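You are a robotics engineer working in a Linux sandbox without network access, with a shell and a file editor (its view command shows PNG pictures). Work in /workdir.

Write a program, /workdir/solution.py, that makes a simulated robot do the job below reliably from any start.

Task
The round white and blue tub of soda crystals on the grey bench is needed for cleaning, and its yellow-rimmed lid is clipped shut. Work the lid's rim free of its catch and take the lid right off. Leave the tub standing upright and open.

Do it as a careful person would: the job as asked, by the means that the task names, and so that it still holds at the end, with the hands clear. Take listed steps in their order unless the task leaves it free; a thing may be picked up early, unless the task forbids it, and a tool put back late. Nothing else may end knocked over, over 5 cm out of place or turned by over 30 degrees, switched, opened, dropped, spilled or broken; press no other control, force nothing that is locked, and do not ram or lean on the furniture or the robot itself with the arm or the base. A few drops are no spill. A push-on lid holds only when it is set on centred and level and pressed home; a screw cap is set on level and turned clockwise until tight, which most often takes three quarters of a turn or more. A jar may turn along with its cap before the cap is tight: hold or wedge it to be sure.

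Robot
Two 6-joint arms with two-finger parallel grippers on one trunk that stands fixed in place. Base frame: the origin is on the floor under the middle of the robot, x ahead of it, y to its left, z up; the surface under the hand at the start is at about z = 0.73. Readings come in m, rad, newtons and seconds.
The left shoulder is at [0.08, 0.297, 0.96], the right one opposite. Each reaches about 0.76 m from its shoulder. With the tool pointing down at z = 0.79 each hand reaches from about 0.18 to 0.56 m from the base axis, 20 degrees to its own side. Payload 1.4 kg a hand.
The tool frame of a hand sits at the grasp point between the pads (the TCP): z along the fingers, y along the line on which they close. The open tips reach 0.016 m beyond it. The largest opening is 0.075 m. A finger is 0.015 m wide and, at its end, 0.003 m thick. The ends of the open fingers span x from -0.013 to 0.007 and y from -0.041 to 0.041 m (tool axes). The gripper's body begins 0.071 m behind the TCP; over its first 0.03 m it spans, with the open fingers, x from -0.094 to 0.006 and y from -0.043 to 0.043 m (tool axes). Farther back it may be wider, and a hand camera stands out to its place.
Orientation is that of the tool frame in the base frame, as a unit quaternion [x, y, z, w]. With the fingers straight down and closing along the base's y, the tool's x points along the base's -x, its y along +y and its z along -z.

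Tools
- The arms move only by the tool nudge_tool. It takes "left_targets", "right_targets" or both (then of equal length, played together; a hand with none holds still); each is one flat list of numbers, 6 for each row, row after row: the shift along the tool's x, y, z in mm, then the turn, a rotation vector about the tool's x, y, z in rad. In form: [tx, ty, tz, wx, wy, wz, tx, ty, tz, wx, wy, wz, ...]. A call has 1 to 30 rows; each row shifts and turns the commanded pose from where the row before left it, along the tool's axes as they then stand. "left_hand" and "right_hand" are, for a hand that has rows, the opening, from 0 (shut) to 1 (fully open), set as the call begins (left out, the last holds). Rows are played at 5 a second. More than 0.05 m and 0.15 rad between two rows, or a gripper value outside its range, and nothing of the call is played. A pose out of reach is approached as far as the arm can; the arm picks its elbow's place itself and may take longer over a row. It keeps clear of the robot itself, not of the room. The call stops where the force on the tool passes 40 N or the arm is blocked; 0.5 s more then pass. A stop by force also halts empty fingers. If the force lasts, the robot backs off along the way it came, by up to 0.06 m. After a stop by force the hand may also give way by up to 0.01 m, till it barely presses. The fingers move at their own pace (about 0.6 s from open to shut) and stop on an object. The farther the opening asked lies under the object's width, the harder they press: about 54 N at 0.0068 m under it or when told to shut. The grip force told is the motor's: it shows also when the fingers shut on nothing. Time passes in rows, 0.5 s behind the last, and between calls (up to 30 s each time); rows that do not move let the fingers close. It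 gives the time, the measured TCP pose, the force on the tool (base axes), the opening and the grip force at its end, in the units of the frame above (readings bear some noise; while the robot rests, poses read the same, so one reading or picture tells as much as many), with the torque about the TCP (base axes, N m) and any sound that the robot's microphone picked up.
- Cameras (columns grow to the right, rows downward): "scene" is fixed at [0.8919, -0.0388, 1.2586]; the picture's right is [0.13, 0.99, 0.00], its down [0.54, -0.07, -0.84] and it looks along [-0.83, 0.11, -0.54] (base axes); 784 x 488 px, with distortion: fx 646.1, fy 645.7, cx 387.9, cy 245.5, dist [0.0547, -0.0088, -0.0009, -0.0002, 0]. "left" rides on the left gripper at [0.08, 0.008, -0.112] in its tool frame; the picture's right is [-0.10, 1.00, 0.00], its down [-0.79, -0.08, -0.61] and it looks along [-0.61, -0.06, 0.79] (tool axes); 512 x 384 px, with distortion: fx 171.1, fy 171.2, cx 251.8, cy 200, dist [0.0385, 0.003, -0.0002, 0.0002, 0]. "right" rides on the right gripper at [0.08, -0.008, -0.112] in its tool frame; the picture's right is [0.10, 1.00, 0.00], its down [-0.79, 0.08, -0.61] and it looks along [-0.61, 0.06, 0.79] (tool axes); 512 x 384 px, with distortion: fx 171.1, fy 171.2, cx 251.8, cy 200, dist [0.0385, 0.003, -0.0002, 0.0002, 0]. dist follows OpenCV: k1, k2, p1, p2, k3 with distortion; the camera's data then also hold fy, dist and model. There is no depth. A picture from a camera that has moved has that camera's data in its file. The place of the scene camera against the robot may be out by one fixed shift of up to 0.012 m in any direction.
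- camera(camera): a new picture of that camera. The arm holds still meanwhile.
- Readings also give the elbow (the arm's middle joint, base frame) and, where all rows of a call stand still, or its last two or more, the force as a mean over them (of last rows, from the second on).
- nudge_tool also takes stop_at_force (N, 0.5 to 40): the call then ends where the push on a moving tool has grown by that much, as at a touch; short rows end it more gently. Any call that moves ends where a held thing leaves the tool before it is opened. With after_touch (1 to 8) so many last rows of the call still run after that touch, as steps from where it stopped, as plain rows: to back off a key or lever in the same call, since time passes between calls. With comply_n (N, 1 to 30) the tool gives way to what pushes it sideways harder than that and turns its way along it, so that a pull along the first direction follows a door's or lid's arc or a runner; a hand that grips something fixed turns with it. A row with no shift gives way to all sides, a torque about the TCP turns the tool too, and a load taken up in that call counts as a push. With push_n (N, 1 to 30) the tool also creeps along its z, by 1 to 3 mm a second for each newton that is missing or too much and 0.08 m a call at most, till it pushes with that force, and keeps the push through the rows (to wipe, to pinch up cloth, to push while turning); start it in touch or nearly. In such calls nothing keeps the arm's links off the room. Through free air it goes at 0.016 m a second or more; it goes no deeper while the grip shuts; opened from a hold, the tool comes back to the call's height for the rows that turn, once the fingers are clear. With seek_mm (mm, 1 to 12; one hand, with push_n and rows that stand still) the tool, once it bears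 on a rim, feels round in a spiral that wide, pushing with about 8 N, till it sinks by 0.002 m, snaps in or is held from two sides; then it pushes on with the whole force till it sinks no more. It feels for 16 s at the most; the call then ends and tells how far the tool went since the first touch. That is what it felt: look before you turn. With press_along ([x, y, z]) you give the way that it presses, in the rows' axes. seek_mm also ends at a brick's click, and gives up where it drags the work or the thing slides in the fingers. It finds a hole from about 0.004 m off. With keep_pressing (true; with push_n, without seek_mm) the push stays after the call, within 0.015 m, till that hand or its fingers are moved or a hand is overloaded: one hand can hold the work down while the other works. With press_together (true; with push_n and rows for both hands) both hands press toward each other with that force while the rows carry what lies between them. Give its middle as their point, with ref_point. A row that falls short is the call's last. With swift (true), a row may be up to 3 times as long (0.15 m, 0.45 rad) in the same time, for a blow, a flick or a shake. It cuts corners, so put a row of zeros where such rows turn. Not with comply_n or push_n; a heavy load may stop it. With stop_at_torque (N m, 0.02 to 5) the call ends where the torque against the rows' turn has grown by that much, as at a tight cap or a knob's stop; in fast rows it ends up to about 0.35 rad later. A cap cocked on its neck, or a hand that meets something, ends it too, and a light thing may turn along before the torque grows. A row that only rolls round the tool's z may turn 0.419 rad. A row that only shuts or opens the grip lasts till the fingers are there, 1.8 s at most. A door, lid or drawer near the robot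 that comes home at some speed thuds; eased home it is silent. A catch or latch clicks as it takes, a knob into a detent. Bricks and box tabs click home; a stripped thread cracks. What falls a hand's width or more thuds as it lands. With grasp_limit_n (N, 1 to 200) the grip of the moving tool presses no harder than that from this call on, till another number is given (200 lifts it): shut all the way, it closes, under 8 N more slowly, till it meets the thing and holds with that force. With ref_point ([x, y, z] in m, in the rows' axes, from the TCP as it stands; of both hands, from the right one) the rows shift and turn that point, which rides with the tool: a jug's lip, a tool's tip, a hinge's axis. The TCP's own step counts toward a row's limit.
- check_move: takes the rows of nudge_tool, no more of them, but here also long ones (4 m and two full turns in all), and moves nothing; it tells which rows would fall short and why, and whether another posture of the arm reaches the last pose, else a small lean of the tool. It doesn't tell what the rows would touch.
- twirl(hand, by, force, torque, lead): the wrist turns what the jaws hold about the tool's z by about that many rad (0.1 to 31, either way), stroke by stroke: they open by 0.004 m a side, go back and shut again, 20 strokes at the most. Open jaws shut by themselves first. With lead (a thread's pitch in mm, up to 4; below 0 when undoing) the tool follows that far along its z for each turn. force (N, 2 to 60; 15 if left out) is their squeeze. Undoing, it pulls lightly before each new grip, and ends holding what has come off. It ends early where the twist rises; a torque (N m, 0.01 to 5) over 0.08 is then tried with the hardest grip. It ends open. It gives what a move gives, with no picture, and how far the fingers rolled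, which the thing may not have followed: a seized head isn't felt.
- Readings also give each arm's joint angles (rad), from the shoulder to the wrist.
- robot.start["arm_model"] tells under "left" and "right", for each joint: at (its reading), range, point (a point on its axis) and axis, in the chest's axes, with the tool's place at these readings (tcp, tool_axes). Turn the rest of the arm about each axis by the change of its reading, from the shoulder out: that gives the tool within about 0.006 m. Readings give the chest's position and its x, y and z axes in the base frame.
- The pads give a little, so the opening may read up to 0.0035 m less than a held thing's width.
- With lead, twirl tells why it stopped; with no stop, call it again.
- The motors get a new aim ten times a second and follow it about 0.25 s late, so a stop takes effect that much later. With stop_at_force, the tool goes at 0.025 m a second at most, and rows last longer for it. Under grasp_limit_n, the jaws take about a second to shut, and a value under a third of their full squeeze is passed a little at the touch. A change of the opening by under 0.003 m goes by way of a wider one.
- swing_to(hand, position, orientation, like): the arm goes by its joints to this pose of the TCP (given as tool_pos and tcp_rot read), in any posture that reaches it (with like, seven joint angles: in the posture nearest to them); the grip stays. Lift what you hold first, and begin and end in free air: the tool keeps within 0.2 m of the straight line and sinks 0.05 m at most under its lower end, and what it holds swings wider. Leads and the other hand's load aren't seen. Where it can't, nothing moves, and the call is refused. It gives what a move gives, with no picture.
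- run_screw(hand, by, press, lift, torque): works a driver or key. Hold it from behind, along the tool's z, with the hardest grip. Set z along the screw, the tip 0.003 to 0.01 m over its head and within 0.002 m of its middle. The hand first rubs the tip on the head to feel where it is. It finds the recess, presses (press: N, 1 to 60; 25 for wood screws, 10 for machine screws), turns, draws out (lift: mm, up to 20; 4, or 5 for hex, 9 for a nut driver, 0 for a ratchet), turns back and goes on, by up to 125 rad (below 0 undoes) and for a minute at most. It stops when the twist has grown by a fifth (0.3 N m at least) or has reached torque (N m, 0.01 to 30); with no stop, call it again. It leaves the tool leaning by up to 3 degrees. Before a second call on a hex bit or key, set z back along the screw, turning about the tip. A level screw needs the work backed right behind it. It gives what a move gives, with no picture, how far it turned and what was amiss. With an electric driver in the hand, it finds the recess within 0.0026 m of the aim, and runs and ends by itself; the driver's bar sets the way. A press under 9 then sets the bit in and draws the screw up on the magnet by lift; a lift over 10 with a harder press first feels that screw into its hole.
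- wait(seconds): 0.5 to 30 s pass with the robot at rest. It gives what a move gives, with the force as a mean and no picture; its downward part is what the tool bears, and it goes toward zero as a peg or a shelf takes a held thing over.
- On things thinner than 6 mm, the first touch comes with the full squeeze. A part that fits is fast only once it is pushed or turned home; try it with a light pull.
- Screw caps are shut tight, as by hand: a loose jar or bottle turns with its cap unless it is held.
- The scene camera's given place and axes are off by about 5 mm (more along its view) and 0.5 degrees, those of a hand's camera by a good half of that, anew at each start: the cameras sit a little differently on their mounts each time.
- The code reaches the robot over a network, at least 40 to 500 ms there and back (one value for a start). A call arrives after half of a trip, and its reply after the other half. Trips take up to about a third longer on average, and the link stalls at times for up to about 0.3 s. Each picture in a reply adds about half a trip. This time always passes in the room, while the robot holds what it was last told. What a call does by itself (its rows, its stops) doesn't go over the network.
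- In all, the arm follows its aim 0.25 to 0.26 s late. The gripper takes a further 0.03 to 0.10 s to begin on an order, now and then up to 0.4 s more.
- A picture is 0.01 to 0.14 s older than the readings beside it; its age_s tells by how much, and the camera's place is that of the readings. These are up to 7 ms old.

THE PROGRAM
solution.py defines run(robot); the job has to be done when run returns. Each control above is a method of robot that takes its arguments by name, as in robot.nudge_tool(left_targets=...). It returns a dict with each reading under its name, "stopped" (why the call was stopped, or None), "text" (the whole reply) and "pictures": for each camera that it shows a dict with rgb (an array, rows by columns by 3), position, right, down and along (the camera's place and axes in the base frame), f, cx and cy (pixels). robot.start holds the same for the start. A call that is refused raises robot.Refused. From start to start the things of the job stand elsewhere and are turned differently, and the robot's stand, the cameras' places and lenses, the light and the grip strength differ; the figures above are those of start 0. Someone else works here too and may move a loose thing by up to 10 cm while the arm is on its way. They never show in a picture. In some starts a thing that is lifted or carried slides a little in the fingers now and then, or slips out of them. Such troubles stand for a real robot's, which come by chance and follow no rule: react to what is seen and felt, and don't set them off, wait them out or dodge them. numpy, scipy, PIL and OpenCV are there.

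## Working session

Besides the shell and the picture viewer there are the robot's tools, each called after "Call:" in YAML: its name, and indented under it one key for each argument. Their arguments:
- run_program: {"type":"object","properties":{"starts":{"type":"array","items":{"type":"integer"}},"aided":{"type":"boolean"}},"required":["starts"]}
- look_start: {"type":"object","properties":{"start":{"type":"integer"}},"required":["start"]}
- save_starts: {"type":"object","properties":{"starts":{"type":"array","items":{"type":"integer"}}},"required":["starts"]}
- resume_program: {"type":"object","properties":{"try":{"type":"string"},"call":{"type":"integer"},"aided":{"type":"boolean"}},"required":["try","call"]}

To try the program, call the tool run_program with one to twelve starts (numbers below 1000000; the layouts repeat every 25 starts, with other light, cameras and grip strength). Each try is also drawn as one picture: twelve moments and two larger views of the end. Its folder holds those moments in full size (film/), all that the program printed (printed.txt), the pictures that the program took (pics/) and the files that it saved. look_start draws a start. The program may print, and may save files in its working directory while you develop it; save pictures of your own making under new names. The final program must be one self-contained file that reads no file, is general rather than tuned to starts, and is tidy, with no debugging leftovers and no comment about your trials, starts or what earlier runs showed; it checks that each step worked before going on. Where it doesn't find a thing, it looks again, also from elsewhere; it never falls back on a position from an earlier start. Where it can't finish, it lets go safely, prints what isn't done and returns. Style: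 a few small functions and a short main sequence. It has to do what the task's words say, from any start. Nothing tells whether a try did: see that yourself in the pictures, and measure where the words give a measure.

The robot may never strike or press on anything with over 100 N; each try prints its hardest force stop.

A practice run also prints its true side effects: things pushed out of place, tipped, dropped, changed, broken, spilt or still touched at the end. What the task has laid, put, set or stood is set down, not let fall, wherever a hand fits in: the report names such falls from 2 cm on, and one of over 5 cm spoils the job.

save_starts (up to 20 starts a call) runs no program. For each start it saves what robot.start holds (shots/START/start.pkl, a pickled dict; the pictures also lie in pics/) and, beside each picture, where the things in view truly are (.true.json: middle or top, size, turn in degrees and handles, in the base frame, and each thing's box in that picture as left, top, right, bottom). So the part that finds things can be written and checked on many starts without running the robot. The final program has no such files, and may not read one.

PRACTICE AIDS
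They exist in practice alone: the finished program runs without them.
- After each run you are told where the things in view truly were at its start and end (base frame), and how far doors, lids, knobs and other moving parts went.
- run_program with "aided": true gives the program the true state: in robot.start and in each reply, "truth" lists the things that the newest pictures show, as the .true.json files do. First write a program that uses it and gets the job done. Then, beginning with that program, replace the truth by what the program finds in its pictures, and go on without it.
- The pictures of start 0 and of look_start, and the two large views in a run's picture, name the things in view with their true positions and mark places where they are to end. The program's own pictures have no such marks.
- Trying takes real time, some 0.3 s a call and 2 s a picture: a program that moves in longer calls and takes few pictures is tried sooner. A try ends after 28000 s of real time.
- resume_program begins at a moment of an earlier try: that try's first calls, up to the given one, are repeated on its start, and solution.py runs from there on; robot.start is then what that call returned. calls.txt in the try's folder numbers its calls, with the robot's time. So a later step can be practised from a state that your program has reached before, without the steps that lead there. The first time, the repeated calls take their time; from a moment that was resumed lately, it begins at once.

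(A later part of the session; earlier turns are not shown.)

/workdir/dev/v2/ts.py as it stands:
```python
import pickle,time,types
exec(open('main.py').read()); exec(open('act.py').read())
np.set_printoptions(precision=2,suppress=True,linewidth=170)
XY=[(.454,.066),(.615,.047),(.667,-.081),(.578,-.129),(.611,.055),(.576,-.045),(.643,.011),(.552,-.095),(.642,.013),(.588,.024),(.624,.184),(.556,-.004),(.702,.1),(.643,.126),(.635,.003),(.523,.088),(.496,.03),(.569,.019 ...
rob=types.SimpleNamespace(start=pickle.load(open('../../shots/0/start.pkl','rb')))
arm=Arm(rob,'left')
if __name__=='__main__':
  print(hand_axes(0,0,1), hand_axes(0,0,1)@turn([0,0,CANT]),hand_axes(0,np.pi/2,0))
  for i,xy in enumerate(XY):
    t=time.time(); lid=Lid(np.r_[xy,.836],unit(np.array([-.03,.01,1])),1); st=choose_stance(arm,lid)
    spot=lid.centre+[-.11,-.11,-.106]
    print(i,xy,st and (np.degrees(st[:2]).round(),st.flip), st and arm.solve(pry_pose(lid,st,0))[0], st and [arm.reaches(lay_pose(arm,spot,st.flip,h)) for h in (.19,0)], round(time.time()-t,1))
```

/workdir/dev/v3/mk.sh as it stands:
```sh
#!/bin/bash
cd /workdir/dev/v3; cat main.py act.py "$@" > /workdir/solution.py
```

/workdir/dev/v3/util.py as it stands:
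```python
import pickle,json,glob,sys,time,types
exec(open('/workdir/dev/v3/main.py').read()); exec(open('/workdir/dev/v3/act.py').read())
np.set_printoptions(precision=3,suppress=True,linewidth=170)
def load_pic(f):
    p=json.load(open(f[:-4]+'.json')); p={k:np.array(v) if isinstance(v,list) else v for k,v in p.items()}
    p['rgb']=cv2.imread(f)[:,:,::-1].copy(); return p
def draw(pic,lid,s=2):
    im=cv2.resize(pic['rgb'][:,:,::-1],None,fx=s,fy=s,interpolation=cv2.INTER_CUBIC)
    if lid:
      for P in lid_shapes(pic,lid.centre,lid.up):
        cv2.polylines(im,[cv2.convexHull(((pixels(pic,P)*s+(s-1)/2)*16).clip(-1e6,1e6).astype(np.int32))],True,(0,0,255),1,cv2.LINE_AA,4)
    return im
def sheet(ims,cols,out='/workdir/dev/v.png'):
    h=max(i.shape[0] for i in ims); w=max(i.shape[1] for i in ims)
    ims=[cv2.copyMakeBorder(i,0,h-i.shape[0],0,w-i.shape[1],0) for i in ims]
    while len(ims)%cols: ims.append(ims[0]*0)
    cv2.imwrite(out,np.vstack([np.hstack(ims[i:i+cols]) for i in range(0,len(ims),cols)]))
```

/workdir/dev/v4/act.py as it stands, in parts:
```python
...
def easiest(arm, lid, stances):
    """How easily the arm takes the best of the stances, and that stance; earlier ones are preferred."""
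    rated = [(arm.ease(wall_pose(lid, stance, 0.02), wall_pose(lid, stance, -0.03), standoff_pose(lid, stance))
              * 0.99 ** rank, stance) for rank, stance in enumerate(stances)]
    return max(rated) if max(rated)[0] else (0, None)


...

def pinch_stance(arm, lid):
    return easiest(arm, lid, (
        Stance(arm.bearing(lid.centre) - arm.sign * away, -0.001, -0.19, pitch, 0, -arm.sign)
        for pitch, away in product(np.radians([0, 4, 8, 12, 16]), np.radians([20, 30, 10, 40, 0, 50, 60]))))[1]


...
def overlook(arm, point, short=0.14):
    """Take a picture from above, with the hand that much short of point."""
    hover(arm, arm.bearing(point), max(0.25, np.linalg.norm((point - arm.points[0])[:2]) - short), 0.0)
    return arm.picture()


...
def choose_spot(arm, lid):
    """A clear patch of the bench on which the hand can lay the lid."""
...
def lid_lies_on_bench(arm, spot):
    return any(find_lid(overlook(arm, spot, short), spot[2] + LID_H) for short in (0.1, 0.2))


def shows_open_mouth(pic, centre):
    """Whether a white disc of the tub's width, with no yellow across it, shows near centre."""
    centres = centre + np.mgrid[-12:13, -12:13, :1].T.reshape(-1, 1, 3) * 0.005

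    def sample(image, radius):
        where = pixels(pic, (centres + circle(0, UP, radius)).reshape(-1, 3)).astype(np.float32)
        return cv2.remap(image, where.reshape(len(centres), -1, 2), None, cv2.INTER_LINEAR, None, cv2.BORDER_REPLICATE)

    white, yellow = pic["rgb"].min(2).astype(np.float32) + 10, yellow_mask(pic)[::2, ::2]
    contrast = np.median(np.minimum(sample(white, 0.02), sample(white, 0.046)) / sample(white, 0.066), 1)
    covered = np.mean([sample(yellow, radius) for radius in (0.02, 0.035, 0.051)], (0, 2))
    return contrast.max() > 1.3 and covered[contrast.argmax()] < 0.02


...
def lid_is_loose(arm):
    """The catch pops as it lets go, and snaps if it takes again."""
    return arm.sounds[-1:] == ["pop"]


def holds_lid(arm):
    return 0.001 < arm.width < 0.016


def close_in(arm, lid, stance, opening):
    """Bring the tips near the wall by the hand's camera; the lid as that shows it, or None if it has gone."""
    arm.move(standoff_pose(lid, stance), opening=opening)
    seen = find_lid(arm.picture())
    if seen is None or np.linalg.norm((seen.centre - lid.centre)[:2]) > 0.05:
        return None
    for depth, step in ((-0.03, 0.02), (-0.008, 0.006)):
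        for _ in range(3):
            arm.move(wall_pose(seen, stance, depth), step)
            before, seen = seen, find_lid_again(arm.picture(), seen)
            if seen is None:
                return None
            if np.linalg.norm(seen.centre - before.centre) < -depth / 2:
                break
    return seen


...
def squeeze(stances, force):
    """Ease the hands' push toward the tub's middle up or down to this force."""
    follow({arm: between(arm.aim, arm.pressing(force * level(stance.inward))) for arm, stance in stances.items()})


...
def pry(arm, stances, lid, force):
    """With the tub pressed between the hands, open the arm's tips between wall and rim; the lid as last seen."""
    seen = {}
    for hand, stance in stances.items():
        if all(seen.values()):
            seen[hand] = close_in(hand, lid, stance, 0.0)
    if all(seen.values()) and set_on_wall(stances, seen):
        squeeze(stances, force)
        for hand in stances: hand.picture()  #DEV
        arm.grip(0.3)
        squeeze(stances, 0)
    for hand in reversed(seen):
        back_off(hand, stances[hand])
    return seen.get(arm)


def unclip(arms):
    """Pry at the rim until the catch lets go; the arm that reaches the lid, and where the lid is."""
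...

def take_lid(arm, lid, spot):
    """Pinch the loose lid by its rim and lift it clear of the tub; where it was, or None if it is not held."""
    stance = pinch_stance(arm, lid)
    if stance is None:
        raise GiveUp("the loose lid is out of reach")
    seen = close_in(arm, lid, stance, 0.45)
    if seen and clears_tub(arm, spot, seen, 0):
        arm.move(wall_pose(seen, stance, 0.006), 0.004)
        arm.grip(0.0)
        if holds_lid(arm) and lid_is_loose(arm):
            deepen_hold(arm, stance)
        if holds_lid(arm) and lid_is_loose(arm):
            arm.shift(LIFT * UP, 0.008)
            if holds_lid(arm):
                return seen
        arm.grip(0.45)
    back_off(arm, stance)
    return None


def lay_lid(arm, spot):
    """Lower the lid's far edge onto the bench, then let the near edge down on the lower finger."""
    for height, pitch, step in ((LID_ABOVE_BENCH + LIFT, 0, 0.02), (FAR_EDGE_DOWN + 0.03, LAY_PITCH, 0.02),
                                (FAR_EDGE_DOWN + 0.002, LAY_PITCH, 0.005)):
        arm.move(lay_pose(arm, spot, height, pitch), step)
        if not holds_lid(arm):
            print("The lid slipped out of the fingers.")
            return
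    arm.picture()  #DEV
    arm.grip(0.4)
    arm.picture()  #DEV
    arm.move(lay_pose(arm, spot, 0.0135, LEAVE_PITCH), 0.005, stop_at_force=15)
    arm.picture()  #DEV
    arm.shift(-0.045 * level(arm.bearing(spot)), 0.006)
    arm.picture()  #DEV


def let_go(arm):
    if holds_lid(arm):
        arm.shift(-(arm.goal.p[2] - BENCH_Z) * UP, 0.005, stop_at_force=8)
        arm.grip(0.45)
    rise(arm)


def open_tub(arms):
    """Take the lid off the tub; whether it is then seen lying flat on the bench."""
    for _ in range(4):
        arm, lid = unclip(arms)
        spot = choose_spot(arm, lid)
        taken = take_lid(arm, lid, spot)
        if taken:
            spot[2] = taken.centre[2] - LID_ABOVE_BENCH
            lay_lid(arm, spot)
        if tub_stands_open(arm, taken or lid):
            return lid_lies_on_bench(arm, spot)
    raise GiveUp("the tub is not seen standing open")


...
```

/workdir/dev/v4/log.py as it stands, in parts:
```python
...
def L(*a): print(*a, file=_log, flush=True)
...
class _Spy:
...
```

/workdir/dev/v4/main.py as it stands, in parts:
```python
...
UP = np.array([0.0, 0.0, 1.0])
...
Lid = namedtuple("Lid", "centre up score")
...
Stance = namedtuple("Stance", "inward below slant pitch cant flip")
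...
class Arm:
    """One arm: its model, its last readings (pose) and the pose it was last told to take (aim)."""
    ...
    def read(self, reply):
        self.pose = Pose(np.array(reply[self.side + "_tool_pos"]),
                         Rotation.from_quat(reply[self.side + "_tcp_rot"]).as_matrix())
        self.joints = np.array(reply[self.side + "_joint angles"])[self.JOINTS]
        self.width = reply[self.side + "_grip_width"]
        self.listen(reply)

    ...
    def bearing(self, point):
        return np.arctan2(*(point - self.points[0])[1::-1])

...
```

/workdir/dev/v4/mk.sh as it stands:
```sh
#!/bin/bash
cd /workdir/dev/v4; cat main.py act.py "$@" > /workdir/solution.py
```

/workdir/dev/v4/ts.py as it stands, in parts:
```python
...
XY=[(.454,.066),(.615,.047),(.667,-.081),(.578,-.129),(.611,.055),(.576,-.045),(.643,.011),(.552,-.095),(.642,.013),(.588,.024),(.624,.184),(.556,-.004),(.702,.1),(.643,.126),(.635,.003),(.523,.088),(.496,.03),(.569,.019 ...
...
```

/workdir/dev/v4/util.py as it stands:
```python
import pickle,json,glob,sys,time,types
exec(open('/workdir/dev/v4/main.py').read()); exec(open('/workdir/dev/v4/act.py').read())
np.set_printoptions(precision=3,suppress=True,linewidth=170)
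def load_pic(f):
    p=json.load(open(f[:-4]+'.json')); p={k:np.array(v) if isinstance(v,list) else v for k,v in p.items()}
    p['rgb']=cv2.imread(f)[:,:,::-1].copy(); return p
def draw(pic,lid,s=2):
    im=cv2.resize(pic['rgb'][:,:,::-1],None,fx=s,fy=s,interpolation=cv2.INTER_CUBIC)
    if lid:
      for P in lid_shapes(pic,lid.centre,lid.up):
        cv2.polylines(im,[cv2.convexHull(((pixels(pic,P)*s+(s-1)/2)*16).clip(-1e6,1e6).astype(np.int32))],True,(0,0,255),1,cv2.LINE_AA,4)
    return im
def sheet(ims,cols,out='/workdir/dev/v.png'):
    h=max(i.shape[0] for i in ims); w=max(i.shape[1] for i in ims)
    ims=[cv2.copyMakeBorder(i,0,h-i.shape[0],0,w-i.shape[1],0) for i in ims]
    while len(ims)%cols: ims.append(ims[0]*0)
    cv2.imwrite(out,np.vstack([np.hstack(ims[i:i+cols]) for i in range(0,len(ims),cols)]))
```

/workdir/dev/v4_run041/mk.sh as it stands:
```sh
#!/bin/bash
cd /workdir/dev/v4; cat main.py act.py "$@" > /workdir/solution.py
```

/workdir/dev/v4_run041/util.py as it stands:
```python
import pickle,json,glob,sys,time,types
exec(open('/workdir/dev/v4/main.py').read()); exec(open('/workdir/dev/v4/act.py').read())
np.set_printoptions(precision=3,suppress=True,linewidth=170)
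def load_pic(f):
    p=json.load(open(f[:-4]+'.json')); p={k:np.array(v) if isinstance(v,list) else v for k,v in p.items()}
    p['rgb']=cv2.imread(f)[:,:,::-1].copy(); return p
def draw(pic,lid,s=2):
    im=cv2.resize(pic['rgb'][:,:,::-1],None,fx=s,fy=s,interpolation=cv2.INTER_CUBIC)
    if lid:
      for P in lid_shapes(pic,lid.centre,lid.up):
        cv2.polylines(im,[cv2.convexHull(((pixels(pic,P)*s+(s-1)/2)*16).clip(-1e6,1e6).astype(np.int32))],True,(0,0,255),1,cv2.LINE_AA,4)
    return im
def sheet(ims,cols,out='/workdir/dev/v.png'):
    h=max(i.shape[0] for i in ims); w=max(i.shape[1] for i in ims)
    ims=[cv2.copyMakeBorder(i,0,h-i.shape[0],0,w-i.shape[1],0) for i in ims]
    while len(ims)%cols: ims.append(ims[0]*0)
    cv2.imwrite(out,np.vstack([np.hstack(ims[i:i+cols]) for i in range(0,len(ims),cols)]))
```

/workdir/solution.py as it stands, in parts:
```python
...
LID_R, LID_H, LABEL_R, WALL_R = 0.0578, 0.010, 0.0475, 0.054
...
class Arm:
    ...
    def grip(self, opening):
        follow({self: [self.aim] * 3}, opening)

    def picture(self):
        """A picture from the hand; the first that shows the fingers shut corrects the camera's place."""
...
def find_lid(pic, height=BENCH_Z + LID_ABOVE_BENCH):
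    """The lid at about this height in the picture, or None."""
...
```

View /tmp/m.png

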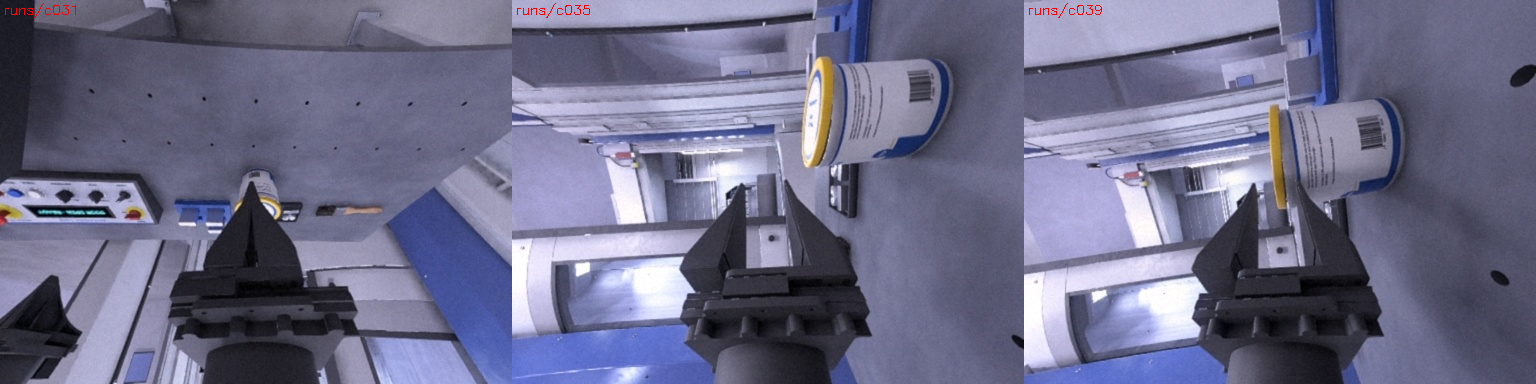

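```bash
cd /workdir/dev/v4; cat ts.py; cat t8.py; grep -h "close_in\|geo gap" ../../runs/044_start420/log.txt ../../runs/044_start545/log.txt | cut -c1-110
```

```text
exec(open('util.py').read())
XY=[(.454,.066),(.615,.047),(.667,-.081),(.578,-.129),(.611,.055),(.576,-.045),(.643,.011),(.552,-.095),(.642,.013),(.588,.024),(.624,.184),(.556,-.004),(.702,.1),(.643,.126),(.635,.003),(.523,.088),(.496,.03),(.569,.019),(.581,-.021),(.555,.12),(.692,.061),(.611,.083),(.404,.008),(.553,.067),(.658,-.146)]
f=lambda x: x and '/'.join(f'{np.degrees(v):.0f}' for v in (x.inward,x.slant,x.pitch))
for s,xy in enumerate(XY):
  S=pickle.load(open(f'../../shots/{s}/start.pkl','rb')); rb=types.SimpleNamespace(start=S); A,B=Arm(rb,'left',[]),Arm(rb,'right',[]); print(s,end=' ')
  for dx in (-0.02,0,0.02,0.05):
    lid=Lid(np.r_[xy,.836]+[dx,0,0],UP,1)
    t=time.time(); a,b=pry_stances(A,B,lid); q=lambda arm,s: s and f'{arm.solve(wall_pose(lid,s,0))[0][2]:.2f}'; print(f(a),q(A,a),f(b),q(B,b),f(pinch_stance(A,lid)),end=' | ')
  print(f'{time.time()-t:.1f}s')
exec(open('util.py').read())
for r in sorted(glob.glob('../../runs/04[124]_*')):
    log=open(r+'/log.txt').read(); m=re.findall(r'take_lid -> Lid\(\[(.*?)\]',log)
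    if not m: continue
    c=np.array(m[-1].split(),float)/1000
    fs=sorted(glob.glob(r+'/pics/*left.png')); P=[load_pic(f) for f in fs]
    print(r[-12:],''.join('O' if shows_open_mouth(p,c) else '.' for p in P if p['position'][2]>1.03))
  geo gap 25.1 below 13.5 slant 49 lead -0.24 pitch 30.4 az 87 score 0.73
  geo gap 12.3 below 19.9 slant 57 lead -0.14 pitch 29.4 az 99 score 0.70
  geo gap 9.0 below 20.2 slant 56 lead -0.15 pitch 30.2 az 99 score 0.73
  close_in -> Lid([682.1  69.5 854.2] [-0.047 -0.018] 0.73)
  geo gap 30.2 below 8.8 slant -25 lead 0.09 pitch -1.9 az -76 score 0.99
  geo gap 8.2 below 13.2 slant -30 lead 0.10 pitch -0.2 az -80 score 0.98
  close_in -> Lid([715.7  59.5 812.6] [0.071 0.011] 0.98)
  geo gap -0.1 below 22.2 slant 57 lead -0.12 pitch 30.1 az 102 score 0.72
  geo gap -2.7 below 15.5 slant -29 lead 0.10 pitch -0.4 az -80 score 0.98
  geo gap 36.5 below -0.4 slant 9 lead 0.03 pitch -1.8 az -42 score 0.97
  geo gap 9.0 below 2.6 slant 9 lead 0.02 pitch -1.0 az -42 score 0.96
  close_in -> Lid([708.4  58.4 810.1] [ 0.113 -0.015] 0.96)
  geo gap -0.6 below -0.8 slant 12 lead -0.09 pitch 4.7 az -39 score 0.80
  geo gap -20.2 below 0.2 slant 12 lead -0.06 pitch 3.1 az -38 score 0.77
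  geo gap 22.9 below 15.0 slant 49 lead -0.18 pitch 21.7 az 80 score 0.86
  geo gap 27.0 below 18.6 slant 58 lead -0.16 pitch 22.3 az 91 score 0.95
  geo gap 9.3 below 19.8 slant 64 lead -0.09 pitch 21.7 az 100 score 0.92
  close_in -> Lid([695.1  66.9 848.5] [-0.053  0.007] 0.92)
  geo gap 36.0 below 11.1 slant -24 lead 0.06 pitch 2.9 az -74 score 0.97
  geo gap 8.8 below 12.3 slant -30 lead 0.10 pitch 2.3 az -80 score 0.97
  close_in -> Lid([707.8  60.5 814.5] [0.073 0.008] 0.97)
  geo gap -9.6 below 20.0 slant 60 lead -0.12 pitch 22.3 az 96 score 0.68
  geo gap -5.3 below 13.5 slant -27 lead 0.09 pitch 2.7 az -79 score 0.96
  geo gap 35.2 below -1.7 slant 7 lead 0.02 pitch -1.1 az -44 score 0.97
  geo gap 8.9 below 0.5 slant 9 lead -0.00 pitch 0.2 az -42 score 0.97
  close_in -> Lid([704.3  58.5 810.6] [ 0.087 -0.012] 0.97)
  geo gap -4.6 below -0.5 slant 12 lead -0.10 pitch 5.7 az -40 score 0.85
  geo gap -24.3 below -0.2 slant 11 lead 0.01 pitch -0.7 az -40 score 0.75
```

```bash
cd /workdir/dev/v4; cp -r ../v4 ../v4_run047; cat > tp.py <<'E'
exec(open('util.py').read())
exec(open('ts.py').read().split('\n')[1])
for s,xy in enumerate(XY):
  S=pickle.load(open(f'../../shots/{s}/start.pkl','rb')); rb=types.SimpleNamespace(start=S); A=Arm(rb,'left',[]); 
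  lid=Lid(np.r_[xy,.836],UP,1); out=f'{s:2d} b{np.degrees(A.bearing(lid.centre)):4.0f} '
  for inward in (-120,-105,-90,-75,-60,-45,-30,-15,0,15,30):
    e,st=easiest(A,lid,(Stance(np.radians(inward),-0.001,-0.19,p,0,-1) for p in np.radians([0,4,8,12,16])))
    out+=f' {inward}:'+('--   ' if st is None else f'{np.degrees(st.pitch):2.0f}/{e*10:2.0f}')
  print(out)
E
python3 tp.py
```

```text
 0 b -31  -120:--    -105:--    -90:--    -75: 4/10 -60: 4/10 -45:12/10 -30:--    -15:--    0:--    15:12/10 30:--   
 1 b -24  -120:--    -105:--    -90:--    -75:--    -60: 0/10 -45: 0/10 -30: 4/10 -15: 8/10 0: 8/10 15: 4/10 30: 0/10
 2 b -32  -120:--    -105:--    -90:--    -75:--    -60: 8/ 5 -45: 0/10 -30: 0/10 -15: 0/10 0: 0/10 15: 0/10 30: 0/10
 3 b -40  -120:--    -105:--    -90:--    -75: 4/ 8 -60: 0/10 -45: 0/10 -30: 0/10 -15: 0/10 0: 0/10 15: 0/10 30: 0/10
 4 b -24  -120:--    -105:--    -90:--    -75:--    -60: 0/10 -45: 0/10 -30: 4/10 -15: 8/10 0: 8/10 15: 4/10 30: 0/10
 5 b -34  -120:--    -105:--    -90:--    -75: 0/10 -60: 0/10 -45: 0/10 -30: 4/10 -15: 8/10 0: 4/10 15: 0/10 30: 0/10
 6 b -26  -120:--    -105:--    -90:--    -75:--    -60: 0/10 -45: 0/10 -30: 0/10 -15: 4/10 0: 4/10 15: 0/10 30: 0/10
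 7 b -39  -120:--    -105:--    -90:--    -75: 0/10 -60: 0/10 -45: 0/10 -30: 4/10 -15: 8/10 0: 4/10 15: 0/10 30: 0/10
 8 b -26  -120:--    -105:--    -90:--    -75:--    -60: 0/10 -45: 0/10 -30: 0/10 -15: 4/10 0: 4/10 15: 0/10 30: 0/10
 9 b -28  -120:--    -105:--    -90:--    -75: 0/10 -60: 0/10 -45: 0/10 -30: 8/10 -15:12/10 0: 8/10 15: 4/10 30: 0/10
10 b -12  -120:--    -105:--    -90:--    -75:--    -60: 4/ 5 -45: 0/10 -30: 4/10 -15: 8/10 0:12/10 15:12/10 30: 8/10
11 b -32  -120:--    -105:--    -90:--    -75: 0/10 -60: 0/10 -45: 4/10 -30: 8/10 -15:12/10 0:12/10 15: 4/10 30: 0/10
12 b -17  -120:--    -105:--    -90:--    -75:--    -60:--    -45: 0/10 -30: 0/10 -15: 0/10 0: 0/10 15: 0/10 30: 0/10
13 b -17  -120:--    -105:--    -90:--    -75:--    -60: 0/10 -45: 0/10 -30: 0/10 -15: 8/10 0: 8/10 15: 8/10 30: 4/10
14 b -27  -120:--    -105:--    -90:--    -75:--    -60: 0/10 -45: 0/10 -30: 0/10 -15: 4/10 0: 4/10 15: 0/10 30: 0/10
15 b -25  -120:--    -105:--    -90:--    -75:--    -60: 0/10 -45: 4/10 -30:12/10 -15:--    0:--    15:12/10 30: 4/10
16 b -32  -120:--    -105:--    -90:--    -75: 4/10 -60: 4/10 -45: 8/10 -30:16/10 -15:--    0:16/10 15: 8/10 30: 4/10
17 b -29  -120:--    -105:--    -90:--    -75: 0/10 -60: 0/10 -45: 4/10 -30: 8/10 -15:12/10 0:12/10 15: 4/10 30: 0/10
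18 b -32  -120:--    -105:--    -90:--    -75: 0/10 -60: 0/10 -45: 0/10 -30: 8/10 -15: 8/10 0: 8/10 15: 4/10 30: 0/10
19 b -20  -120:--    -105:--    -90:--    -75:--    -60: 0/10 -45: 4/10 -30: 8/10 -15:16/10 0:16/10 15:12/10 30: 8/10
20 b -21  -120:--    -105:--    -90:--    -75:--    -60:--    -45: 0/10 -30: 0/10 -15: 0/10 0: 0/10 15: 0/10 30: 0/10
21 b -22  -120:--    -105:--    -90:--    -75:--    -60: 0/10 -45: 0/10 -30: 4/10 -15: 8/10 0:12/10 15: 8/10 30: 4/10
22 b -40  -120:--    -105:--    -90:16/10 -75: 4/10 -60: 8/10 -45:16/10 -30:--    -15:--    0:16/10 15:--    30:--   
23 b -25  -120:--    -105:--    -90:--    -75:--    -60: 0/10 -45: 4/10 -30:12/10 -15:16/10 0:16/10 15: 8/10 30: 4/10
24 b -37  -120:--    -105:--    -90:--    -75:--    -60:--    -45: 0/10 -30: 0/10 -15: 0/10 0: 0/10 15: 0/10 30:--   
```

```bash
cd /workdir/dev/v4; python3 - <<'E'
s=open('act.py').read()
def rep(a,b):
    global s
    assert s.count(a)==1,a
    s=s.replace(a,b)
rep('''def pinch_stance(arm, lid):
    return easiest(arm, lid, (
        Stance(arm.bearing(lid.centre) - arm.sign * away, -0.001, -0.19, pitch, 0, -arm.sign)
        for pitch, away in product(np.radians([0, 4, 8, 12, 16]), np.radians([20, 30, 10, 40, 0, 50, 60]))))[1]
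''','''def pinch_stance(arm, lid, side):
    """A stance for pinching the rim from the arm's own side (side 1) or from across the line of its reach (-1)."""
    angles = [20, 30, 10, 40, 0, 50, 60] if side > 0 else [-45, -35, -55, -25]
    return easiest(arm, lid, (
        Stance(arm.bearing(lid.centre) - arm.sign * away, -0.001, -0.19, pitch, 0, -arm.sign)
        for pitch, away in product(np.radians([0, 4, 8, 12, 16]), np.radians(angles))))[1]
''')
rep('''    return any(find_lid(overlook(arm, spot, short), spot[2] + LID_H) for short in (0.1, 0.2))
''','''    found = (find_lid(overlook(arm, spot, short), spot[2] + LID_H) for short in (0.1, 0.2))
    return any(lid and lid.score > 0.5 for lid in found)
''')
rep('''    return contrast.max() > 1.3 and covered[contrast.argmax()] < 0.02
''','''    lid = find_lid(pic)
    return contrast.max() > 1.3 and covered[contrast.argmax()] < 0.02 and not (lid and lid.score > 0.5)
''')
rep("0.001 < arm.width < 0.016","0.004 < arm.width < 0.016")
rep('''            if seen is None:
                return None
            if np.linalg.norm(seen.centre - before.centre) < -depth / 2:
                break
''','''            moved = np.linalg.norm(seen.centre - before.centre) if seen else np.inf
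            L(f'  moved {moved * 1000:.1f}')  #DEV
            if moved > 0.006 - depth:
                return None
            if moved < -depth / 2:
                break
''')
rep('''        arm.grip(0.3)
        squeeze(stances, 0)
''','''        for opening in (0.1, 0.14, 0.18, 0.22, 0.26, 0.32):
            if not lid_is_loose(arm):
                arm.grip(opening)
        arm.picture()  #DEV
        squeeze(stances, 0)
''')
rep('''def take_lid(arm, lid, spot):''','''def take_lid(arm, lid, spot, side):''')
rep('''    stance = pinch_stance(arm, lid)
''','''    stance = pinch_stance(arm, lid, side) or pinch_stance(arm, lid, -side)
''')
rep('''    for _ in range(4):
        arm, lid = unclip(arms)
        spot = choose_spot(arm, lid)
        taken = take_lid(arm, lid, spot)
''','''    for side in (1, -1, 1, -1):  # a lid that lies askew has no overhang to pinch on one side
        arm, lid = unclip(arms)
        spot = choose_spot(arm, lid)
        taken = take_lid(arm, lid, spot, side)
''')
rep('''            print("The lid slipped out of the fingers.")
            return
''','''            print("The lid slipped in the fingers.")
            return let_go(arm)
''')
rep('''def let_go(arm):
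    if holds_lid(arm):''','''def let_go(arm):
    """Lower what the fingers hold till it touches, release it and lift the hand clear."""
    if 0.001 < arm.width < 0.016:''')
open('act.py','w').write(s)
E
cat > x8.py <<'E'


_grip = Arm.grip
def _g(arm, opening):
    _grip(arm, 0.3 if opening == 0.1 else opening)
Arm.grip = _g
E
./mk.sh log.py x8.py; python3 -c "import ast;ast.parse(open('/workdir/solution.py').read())"; python3 t8.py | tail -24
```

```text
041_start400 ..OO
041_start409 ..OO
041_start413 ..OO
041_start414 ...OO
041_start415 ..OO
041_start417 ..OO
041_start419 ..OO
041_start422 ..OO
041_start423 ..OO
042_start502 O.OO
042_start510 ..OO
042_start512 ..OO
042_start520 ..OO
042_start524 ..OO
044_start420 ...OOO
044_start501 ..OO
044_start513 ..OO
044_start522 ...OO
044_start537 ..OO
044_start545 ..OOO
```

Call:
run_program:
  starts: [603]
  aided: true

```text
start 603: the program ran to its end; ended at 93 s after 66 calls; force stops 0; side effects: none; picture: runs/048_start603/film.png
truly, at the start (base frame, m): soda crystals tub middle [0.578, -0.129, 0.784], turned 122.0 degrees; light switch middle [0.335, -0.412, 0.782], turned to 60.0 degrees (shut 0.0, open 60.0); lid middle [0.578, -0.129, 0.836], turned 122.0 degrees; main switch middle [0.385, -0.467, 0.795], turned to 90.0 degrees (shut 0.0, open 90.0); vice switch middle [0.285, -0.462, 0.782], turned to 0.0 degrees (shut 0.0, open 60.0); aluminium blank middle [0.514, -0.377, 0.771], turned -135.0 degrees; aluminium blank middle [0.575, -0.316, 0.771], turned -135.0 degrees; program switch middle [0.232, -0.515, 0.782], turned to 0.0 degrees (shut 0.0, open 60.0); blank rack middle [0.562, -0.364, 0.741], turned -135.0 degrees; aluminium blank middle [0.61, -0.352, 0.771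], turned -135.0 degrees; table button middle [0.182, -0.567, 0.775], slid to -0.0 (shut 0.0, open 0.004)
truly, at the end (base frame, m): soda crystals tub middle [0.58, -0.131, 0.784], turned 122.0 degrees; light switch middle [0.335, -0.412, 0.782], turned to 60.0 degrees (shut 0.0, open 60.0); vice switch middle [0.285, -0.462, 0.782], turned to 0.0 degrees (shut 0.0, open 60.0); main switch middle [0.385, -0.467, 0.795], turned to 90.0 degrees (shut 0.0, open 90.0); program switch middle [0.232, -0.515, 0.782], turned to 0.0 degrees (shut 0.0, open 60.0); lid middle [0.452, 0.001, 0.735], turned 155.0 degrees; table button middle [0.182, -0.567, 0.775], slid to -0.0 (shut 0.0, open 0.004); aluminium blank middle [0.514, -0.377, 0.771], turned -135.0 degrees; reset button middle [0.15, -0.598, 0.775], slid to -0.0 (shut 0.0, open 0.004); aluminium blank middle [0.575, -0.316, 0.771], turned -135.0 degrees; stop button middle [0.118, -0.63, 0.775], slid to -0.0 (shut 0.0, open 0.004); blank rack middle [0.562, -0.364, 0.741], turned -135.0 degrees; aluminium blank middle [0.61, -0.352, 0.771], turned -135.0 degrees; emergency stop middle [0.14, -0.708, 0.807], slid to 0.0 (shut 0.0, open 0.008); start button middle [0.087, -0.662, 0.775], slid to -0.0 (shut 0.0, open 0.004)
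truly, parts that move: light switch turns from 0 (shut) to 60 (open) degrees: 60 at the start, 60 to 60 on the way, 60 at the end; main switch turns from 0 (shut) to 90 (open) degrees: 90 at the start, 90 to 90 on the way, 90 at the end; vice switch turns from 0 (shut) to 60 (open) degrees: 0 at the start, 0 to 0 on the way, 0 at the end; program switch turns from 0 (shut) to 60 (open) degrees: 0 at the start, 0 to 0 on the way, 0 at the end; table button slides from 0 (shut) to 4 (open) mm: -0 at the start, -0 to -0 on the way, -0 at the end; reset button slides from 0 (shut) to 4 (open) mm: -0 at the start, -0 to -0 on the way, -0 at the end; stop button slides from 0 (shut) to 4 (open) mm: -0 at the start, -0 to -0 on the way, -0 at the end; emergency stop slides from 0 (shut) to 8 (open) mm: 0 at the start, 0 to 0 on the way, 0 at the end
The tub stands open; its lid lies on the bench.
```

```bash
cd /workdir; grep -v "check every" runs/048_start603/log.txt | sed -e 's/ F \[[^]]*\]//' -e 's/ q \[[^]]*\]//' | cut -c1-140 | sed -n '30,75p'; diff <(grep "rows" runs/048_start603/log.txt | head -14 | cut -c1-60) <(grep "rows" runs/047_start603/log.txt | head -14| cut -c1-60) | head -12
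```

```text
  geo gap 8.1 below 11.9 slant -24 lead 0.11 pitch -0.1 az -84 score 0.99
  moved 0.5
  close_in -> Lid([ 577.4 -134.7  835.3] [-0.051  0.011] 0.99)
16 camera right tub [0.578, -0.129, 0.784] y122 t0 lid [0.578, -0.129, 0.836] y122 t0
  geo gap 5.3 below 24.0 slant 26 lead -0.43 pitch 29.8 az 101 score 0.68
17 camera left tub [0.578, -0.129, 0.784] y122 t0 lid [0.578, -0.129, 0.836] y122 t0
  geo gap 8.4 below 12.0 slant -24 lead 0.11 pitch -0.3 az -83 score 0.99
18 t=25.5 r 2 rows [ 585.8 -205.9  831.3] w 0.0 38.5
19 t=26.5 l 2 rows [570.5 -63.  819.8] w 0.0 40.1
20 t=29.1 l 10 rows [566.3 -69.1 820.8] w 0.0 40.2 RF [6.6, -8.7, 1.1]
21 camera right tub [0.578, -0.129, 0.784] y122 t0 lid [0.578, -0.129, 0.836] y122 t0
  geo gap -5.6 below 20.4 slant 24 lead -0.43 pitch 29.8 az 99 score 0.68
22 camera left tub [0.578, -0.129, 0.784] y122 t0 lid [0.578, -0.129, 0.836] y122 t0
  geo gap -2.9 below 12.6 slant -21 lead 0.09 pitch 0.1 az -81 score 0.99
23 t=31.5 l 3 rows [566.5 -68.8 823.6] w 0.0217 0.1 heard: pop
24 camera left tub [0.578, -0.129, 0.784] y122 t0 lid [0.578, -0.129, 0.84] y121 t5
  geo gap -2.4 below 18.8 slant -18 lead 0.14 pitch -2.1 az -79 score 0.88
25 t=34.8 l 10 rows [569.6 -65.3 820.9] w 0.022 0.0 RF [5.7, -2.3, -1.0]
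26 t=36.2 l 4 rows [561.  -30.8 820.3] w 0.022 0.2
27 t=37.6 l 4 rows [562.  -30.2 919.8] w 0.022 0.1
28 t=39.0 r 4 rows [ 583.8 -241.   832.1] w 0.0 38.3
29 t=40.3 r 4 rows [ 585.8 -241.6  919.8] w 0.0 38.4
30 t=43.3 r 12 rows [ 308.  -404.4 1005.2] w 0.0 38.2
  unclip -> (<<run_path>.Arm object at 0x7fa78712cc20> Lid([ 577.4 -134.7  835.3] [0. 0.] 0.99))
31 t=47.5 l 18 rows [ 378.9   31.  1004.6] w 0.0 40.0
32 camera left tub [0.578, -0.129, 0.784] y123 t0 lid [0.578, -0.129, 0.837] y121 t0
  choose_spot -> [465.4  -6.7 730. ]
  pinch_stance -> St(in -60 sl -11 p 0 c 0 -1)
35 t=52.0 l 16 rows [567.1 -14.6 900.8] w 0.0338 0.1
36 camera left tub [0.578, -0.129, 0.784] y123 t0 lid [0.578, -0.129, 0.837] y121 t0
  find_lid -> Lid([ 582.7 -129.2  835.8] [-0.03  -0.002] 0.71)
37 t=53.7 l 4 rows [543.6 -38.9 837.1] w 0.0338 0.0
38 camera left tub [0.578, -0.129, 0.784] y123 t0 lid [0.578, -0.129, 0.837] y121 t0
  geo gap 30.2 below -3.4 slant 7 lead -0.02 pitch 1.3 az -64 score 0.98
  moved 4.8
39 t=56.2 l 4 rows [549.4 -61.6 834.9] w 0.0338 0.0
40 camera left tub [0.578, -0.129, 0.784] y123 t0 lid [0.578, -0.129, 0.837] y121 t0
  geo gap 11.0 below 0.1 slant 11 lead -0.01 pitch 0.5 az -60 score 0.97
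  moved 3.8
  close_in -> Lid([ 580.5 -135.2  837.8] [-0.055  0.016] 0.97)
41 t=58.9 l 5 rows [556.3 -74.  836.4] w 0.0338 0.1
42 t=60.3 l 3 rows [557.2 -74.4 834.5] w 0.0084 51.6
43 t=62.0 l 6 rows [556.  -75.3 851.9] w 0.0084 52.3
44 t=63.8 l 6 rows [548.4 -51.7 850.5] w 0.0084 52.2
45 t=65.6 l 6 rows [548.3 -53.6 838.6] w 0.0084 52.3
46 camera left tub [0.58, -0.131, 0.784] y122 t0 lid [0.57, -0.112, 0.846] y120 t6
3,14c3,14
< 4 t=7.8 r 12 rows [ 567.1 -233.4  898.8] F [-8.2, 1.9, 1.8] 
< 6 t=9.5 r 4 rows [ 584.1 -233.9  831.6] F [-10.6, 3.3, 2.4] 
< 8 t=12.1 r 4 rows [ 586.1 -211.1  829. ] F [5.2, -1.7, -1.1]
< 10 t=17.3 l 17 rows [546.3  -0.  891.2] F [-1.1, 2.0, 4.1] w
< 12 t=19.0 l 4 rows [563.4 -33.3 818.1] F [-4.8, 2.2, 3.2] w 
< 14 t=21.4 l 4 rows [569.1 -55.9 820.2] F [-4.8, 1.9, 3.5] w 
< 18 t=25.5 r 2 rows [ 585.8 -205.9  831.3] F [8.2, -2.1, -2.2
< 19 t=26.5 l 2 rows [570.5 -63.  819.8] F [-4.1, 2.8, 1.4] w 
< 20 t=29.1 l 10 rows [566.3 -69.1 820.8] F [2.0, 5.2, -3.2] w
< 23 t=31.5 l 3 rows [566.5 -68.8 823.6] F [2.8, 4.7, -0.9] w 
< 25 t=34.8 l 10 rows [569.6 -65.3 820.9] F [-2.3, 1.5, 1.9] w
```

```bash
cd /workdir/dev/v4; cat > x9.py <<'E'


import pickle, types
def run(robot):
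    spy = _Spy(robot)
    if 'arm_model' not in spy.start:
        spy.start = {**pickle.load(open('/workdir/shots/3/start.pkl', 'rb')), **{k: v for k, v in robot.start.items() if k != 'pictures'}}
    sounds = ['pop']
    arms = [Arm(spy, side, sounds) for side in ("left", "right")]
    arms[0].camera_error = np.array([2, -1.3, 1.5]) / 1000
    try: print(open_tub(arms))
    except GiveUp as e: print('not done', e)
E
./mk.sh log.py x9.py; sed -n 27,31p ../../runs/047_start603/calls.txt | cut -c1-100
```

```text
27 38.1 s nudge_tool
28 39.5 s nudge_tool
29 42.5 s nudge_tool
30 46.7 s nudge_tool
31 46.8 s camera
```

Call:
resume_program:
  try: "047_start603"
  call: 29
  aided: true

```text
start 603: the program ran to its end; ended at 174 s after 98 calls; force stops 0; side effects: none; picture: runs/049_start603/film.png
truly, at the start (base frame, m): soda crystals tub middle [0.578, -0.129, 0.784], turned 122.0 degrees; light switch middle [0.335, -0.412, 0.782], turned to 60.0 degrees (shut 0.0, open 60.0); lid middle [0.578, -0.129, 0.836], turned 122.0 degrees; main switch middle [0.385, -0.467, 0.795], turned to 90.0 degrees (shut 0.0, open 90.0); vice switch middle [0.285, -0.462, 0.782], turned to 0.0 degrees (shut 0.0, open 60.0); aluminium blank middle [0.514, -0.377, 0.771], turned -135.0 degrees; aluminium blank middle [0.575, -0.316, 0.771], turned -135.0 degrees; program switch middle [0.232, -0.515, 0.782], turned to 0.0 degrees (shut 0.0, open 60.0); blank rack middle [0.562, -0.364, 0.741], turned -135.0 degrees; aluminium blank middle [0.61, -0.352, 0.771], turned -135.0 degrees; table button middle [0.182, -0.567, 0.775], slid to -0.0 (shut 0.0, open 0.004)
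truly, at the end (base frame, m): soda crystals tub middle [0.603, -0.134, 0.784], turned 129.0 degrees; light switch middle [0.335, -0.412, 0.782], turned to 60.0 degrees (shut 0.0, open 60.0); vice switch middle [0.285, -0.462, 0.782], turned to 0.0 degrees (shut 0.0, open 60.0); main switch middle [0.385, -0.467, 0.795], turned to 90.0 degrees (shut 0.0, open 90.0); program switch middle [0.232, -0.515, 0.782], turned to 0.0 degrees (shut 0.0, open 60.0); table button middle [0.182, -0.567, 0.775], slid to -0.0 (shut 0.0, open 0.004); lid middle [0.624, -0.153, 0.839], turned 130.0 degrees; aluminium blank middle [0.514, -0.377, 0.771], turned -135.0 degrees; reset button middle [0.15, -0.598, 0.775], slid to -0.0 (shut 0.0, open 0.004); aluminium blank middle [0.575, -0.316, 0.771], turned -135.0 degrees; stop button middle [0.118, -0.63, 0.775], slid to -0.0 (shut 0.0, open 0.004); blank rack middle [0.562, -0.364, 0.741], turned -135.0 degrees; aluminium blank middle [0.61, -0.352, 0.771], turned -135.0 degrees; emergency stop middle [0.14, -0.708, 0.807], slid to 0.0 (shut 0.0, open 0.008); start button middle [0.087, -0.662, 0.775], slid to -0.0 (shut 0.0, open 0.004)
truly, parts that move: light switch turns from 0 (shut) to 60 (open) degrees: 60 at the start, 60 to 60 on the way, 60 at the end; main switch turns from 0 (shut) to 90 (open) degrees: 90 at the start, 90 to 90 on the way, 90 at the end; vice switch turns from 0 (shut) to 60 (open) degrees: 0 at the start, 0 to 0 on the way, 0 at the end; program switch turns from 0 (shut) to 60 (open) degrees: 0 at the start, 0 to 0 on the way, 0 at the end; table button slides from 0 (shut) to 4 (open) mm: -0 at the start, -0 to -0 on the way, -0 at the end; reset button slides from 0 (shut) to 4 (open) mm: -0 at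 the start, -0 to -0 on the way, -0 at the end; stop button slides from 0 (shut) to 4 (open) mm: -0 at the start, -0 to -0 on the way, -0 at the end; emergency stop slides from 0 (shut) to 8 (open) mm: 0 at the start, 0 to 0 on the way, 0 at the end
not done the tub is not seen standing open
```

```bash
cd /workdir; grep -v "check every" runs/049_start603/log.txt | sed -e 's/ F \[[^]]*\]//' -e 's/ q \[[^]]*\]//' -e 's/camera left/cl/' | grep -v "find_lid\|locate\|pry_st\|unclip\|choose" | cut -c1-120 | sed -n '4,75p'
```

```text
4 t=50.7 l 7 rows [ 374.7   43.4 1008.1] w 0.0 40.2
5 cl tub [0.578, -0.129, 0.784] y123 t0 lid [0.577, -0.133, 0.84] y122 t5
  pinch_stance -> St(in -59 sl -11 p 0 c 0 -1)
8 t=55.1 l 16 rows [564.4  -0.2 906.4] w 0.0338 0.0
9 cl tub [0.578, -0.129, 0.784] y123 t0 lid [0.577, -0.133, 0.84] y122 t5
10 t=56.8 l 4 rows [542.3 -39.8 851.5] w 0.0338 0.1
11 cl tub [0.578, -0.129, 0.784] y123 t0 lid [0.577, -0.133, 0.84] y122 t5
  geo gap 32.8 below -6.9 slant 5 lead 0.00 pitch -0.3 az -66 score 0.94
  moved 5.0
12 t=59.3 l 4 rows [547.4 -60.8 848.6] w 0.0338 0.0
13 cl tub [0.578, -0.129, 0.784] y123 t0 lid [0.577, -0.133, 0.84] y122 t5
  geo gap 13.6 below -4.5 slant 7 lead 0.01 pitch -0.3 az -63 score 0.98
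  moved 2.3
  close_in -> Lid([ 577.5 -138.   841.1] [-0.071 -0.067] 0.98)
14 t=61.8 l 4 rows [552.5 -75.  850.2] w 0.0338 0.0
15 t=63.2 l 3 rows [552.5 -75.2 848. ] w 0.0 39.9
16 t=65.4 l 3 rows [553.1 -74.  848.3] w 0.0338 0.1
17 t=66.8 l 4 rows [538.  -45.6 849.2] w 0.0338 0.0
18 t=68.0 l 3 rows [538.6 -47.5 924.8] w 0.0338 0.1
  take_lid -> None
19 t=71.4 l 14 rows [ 427.5    3.7 1011.5] w 0.0 40.1
20 cl tub [0.579, -0.13, 0.784] y122 t0 lid [0.58, -0.14, 0.84] y122 t6
21 t=72.8 l 2 rows [ 410.2   17.8 1013.2] w 0.0 39.5
22 cl tub [0.579, -0.13, 0.784] y122 t0 lid [0.58, -0.14, 0.84] y122 t6
  tub_stands_open -> False
23 t=75.5 l 8 rows [ 324.2  237.6 1012.1] w 0.0 40.3
24 t=76.2 r 1 rows [ 305.  -404.3 1004.3] w 0.0 38.6
25 camera scene tub [0.579, -0.13, 0.784] y122 t0 lid [0.58, -0.14, 0.84] y122 t6
26 t=79.4 l 7 rows [ 374.6   40.8 1009.5] w 0.0 40.1
27 cl tub [0.579, -0.13, 0.784] y122 t0 lid [0.58, -0.14, 0.84] y122 t6
  pinch_stance -> St(in 6 sl -11 p 0 c 0 -1)
30 t=84.7 l 21 rows [466.2 -81.4 904.3] w 0.0338 0.0
31 cl tub [0.579, -0.13, 0.784] y122 t0 lid [0.58, -0.14, 0.84] y122 t6
32 t=86.5 l 5 rows [ 476.2 -137.   846.5] w 0.0338 0.0
33 cl tub [0.579, -0.13, 0.784] y122 t0 lid [0.58, -0.14, 0.84] y122 t6
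  geo gap 30.8 below -5.9 slant 4 lead 0.00 pitch -0.3 az -1 score 0.97
  moved 4.0
34 t=89.2 l 5 rows [ 498.9 -139.1  846.7] w 0.0338 0.0
35 cl tub [0.579, -0.13, 0.784] y122 t0 lid [0.58, -0.14, 0.84] y122 t6
  geo gap 11.2 below -6.3 slant 8 lead -0.01 pitch 0.6 az 2 score 0.97
  moved 3.7
  close_in -> Lid([ 579.4 -144.2  840.6] [-0.012 -0.134] 0.97)
36 t=91.8 l 5 rows [ 512.2 -140.8  846.4] w 0.0338 0.1
37 t=93.2 l 3 rows [ 513.6 -139.3  844.3] w 0.0084 52.3
38 t=95.2 l 7 rows [ 516.7 -138.   862.5] w 0.0084 51.7
39 t=97.0 l 6 rows [ 491.2 -135.5  861.2] w 0.0084 51.7
40 t=98.8 l 6 rows [ 490.3 -136.   849.6] w 0.0084 51.7
41 cl tub [0.581, -0.131, 0.784] y123 t0 lid [0.563, -0.133, 0.849] y124 t7
  geo gap 2.5 below 1.8 slant 10 lead 0.02 pitch -1.5 az 5 score 0.74
42 t=101.1 l 3 rows [ 490.6 -135.8  850. ] w 0.0334 0.1
43 t=102.7 l 5 rows [ 508.9 -137.7  846.1] w 0.0334 0.1
44 t=104.0 l 3 rows [ 509.4 -137.9  845.2] w 0.0 37.5
45 cl tub [0.581, -0.131, 0.784] y123 t0 lid [0.589, -0.131, 0.84] y124 t6
  geo gap 28.9 below 4.6 slant 14 lead 0.08 pitch -3.8 az 9 score 0.70
46 t=106.9 l 3 rows [ 508.6 -139.   845.7] w 0.0338 0.0
47 t=108.3 l 4 rows [ 476.3 -137.8  848.5] w 0.0338 0.1
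48 t=109.4 l 3 rows [ 476.1 -136.2  926.3] w 0.0338 0.0
  take_lid -> None
49 t=113.6 l 18 rows [ 430.1    2.5 1013.6] w 0.0 40.1
50 cl tub [0.581, -0.131, 0.784] y123 t0 lid [0.589, -0.131, 0.84] y124 t6
51 t=115.0 l 2 rows [ 409.6   17.4 1010.6] w 0.0 39.9
52 cl tub [0.581, -0.131, 0.784] y123 t0 lid [0.589, -0.131, 0.84] y124 t6
  tub_stands_open -> False
53 t=117.7 l 8 rows [ 323.1  234.8 1011.4] w 0.0 39.8
54 t=118.5 r 1 rows [ 306.5 -405.4 1004.4] w 0.0 38.6
55 camera scene tub [0.581, -0.131, 0.784] y123 t0 lid [0.589, -0.131, 0.84] y124 t6
56 t=121.6 l 7 rows [ 383.    47.2 1009.7] w 0.0 39.9
57 cl tub [0.581, -0.131, 0.784] y123 t0 lid [0.589, -0.131, 0.84] y124 t6
  pinch_stance -> St(in -58 sl -11 p 0 c 0 -1)
60 t=125.9 l 16 rows [576.3   5.1 906.3] w 0.0338 0.0
61 cl tub [0.581, -0.131, 0.784] y123 t0 lid [0.589, -0.131, 0.84] y124 t6
62 t=127.8 l 4 rows [552.8 -40.  846. ] w 0.0338 0.0
```

```bash
cd /workdir; cat dev/mont.py | head -30; python3 dev/mont.py /tmp/m.png 3 2.0 156,80,416,300 runs/049_start603/c035.jpg runs/049_start603/c041.jpg runs/049_start603/c045.jpg runs/048_start603/c040.jpg runs/048_start603/c046.jpg runs/048_start603/c050.jpg; grep -A6 "^46 camera" runs/048_start603/log.txt | cut -c1-150
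```

```text
import sys,cv2,numpy as np,glob
# mont.py out cols scale [crop x0,y0,x1,y1] files...
out,cols,sc=sys.argv[1],int(sys.argv[2]),float(sys.argv[3]); a=sys.argv[4:]; crop=None
if ',' in a[0] and not a[0].endswith('png'): crop=list(map(int,a[0].split(','))); a=a[1:]
ims=[]
for f in a:
    im=cv2.imread(f)
    if crop: im=im[crop[1]:crop[3],crop[0]:crop[2]]
    im=cv2.resize(im,None,fx=sc,fy=sc,interpolation=cv2.INTER_CUBIC if sc>1 else cv2.INTER_AREA)
    cv2.putText(im,'/'.join(f.split('/')[-3::2])[:-4],(3,14),0,0.45,(0,0,255),1); ims.append(im)
h=max(i.shape[0] for i in ims); w=max(i.shape[1] for i in ims)
ims=[cv2.copyMakeBorder(i,0,h-i.shape[0],0,w-i.shape[1],0) for i in ims]
while len(ims)%cols: ims.append(np.zeros_like(ims[0]))
cv2.imwrite(out,np.vstack([np.hstack(ims[i:i+cols]) for i in range(0,len(ims),cols)]))
46 camera left tub [0.58, -0.131, 0.784] y122 t0 lid [0.57, -0.112, 0.846] y120 t6
  geo gap -0.0 below -0.0 slant 10 lead -0.09 pitch 5.3 az -61 score 0.74
47 t=68.0 l 3 rows [548.3 -53.7 838.9] F [0.2, -0.7, -0.3] w 0.0334 0.2 q [ 0.37  1.31  1.38 -1.16  0.7   1.56]
48 t=69.6 l 5 rows [556.7 -72.5 838.5] F [-4.2, 2.4, 3.2] w 0.0334 0.0 q [ 0.39  1.36  1.27 -1.11  0.72  1.56]
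49 t=70.9 l 3 rows [557.2 -73.2 839.9] F [-2.7, 1.9, 2.8] w 0.0084 51.7 q [ 0.39  1.36  1.27 -1.12  0.73  1.57]
50 camera left tub [0.58, -0.131, 0.784] y122 t0 lid [0.57, -0.113, 0.842] y120 t2
  geo gap 3.0 below 2.3 slant 8 lead 0.01 pitch -1.0 az -62 score 0.85
```

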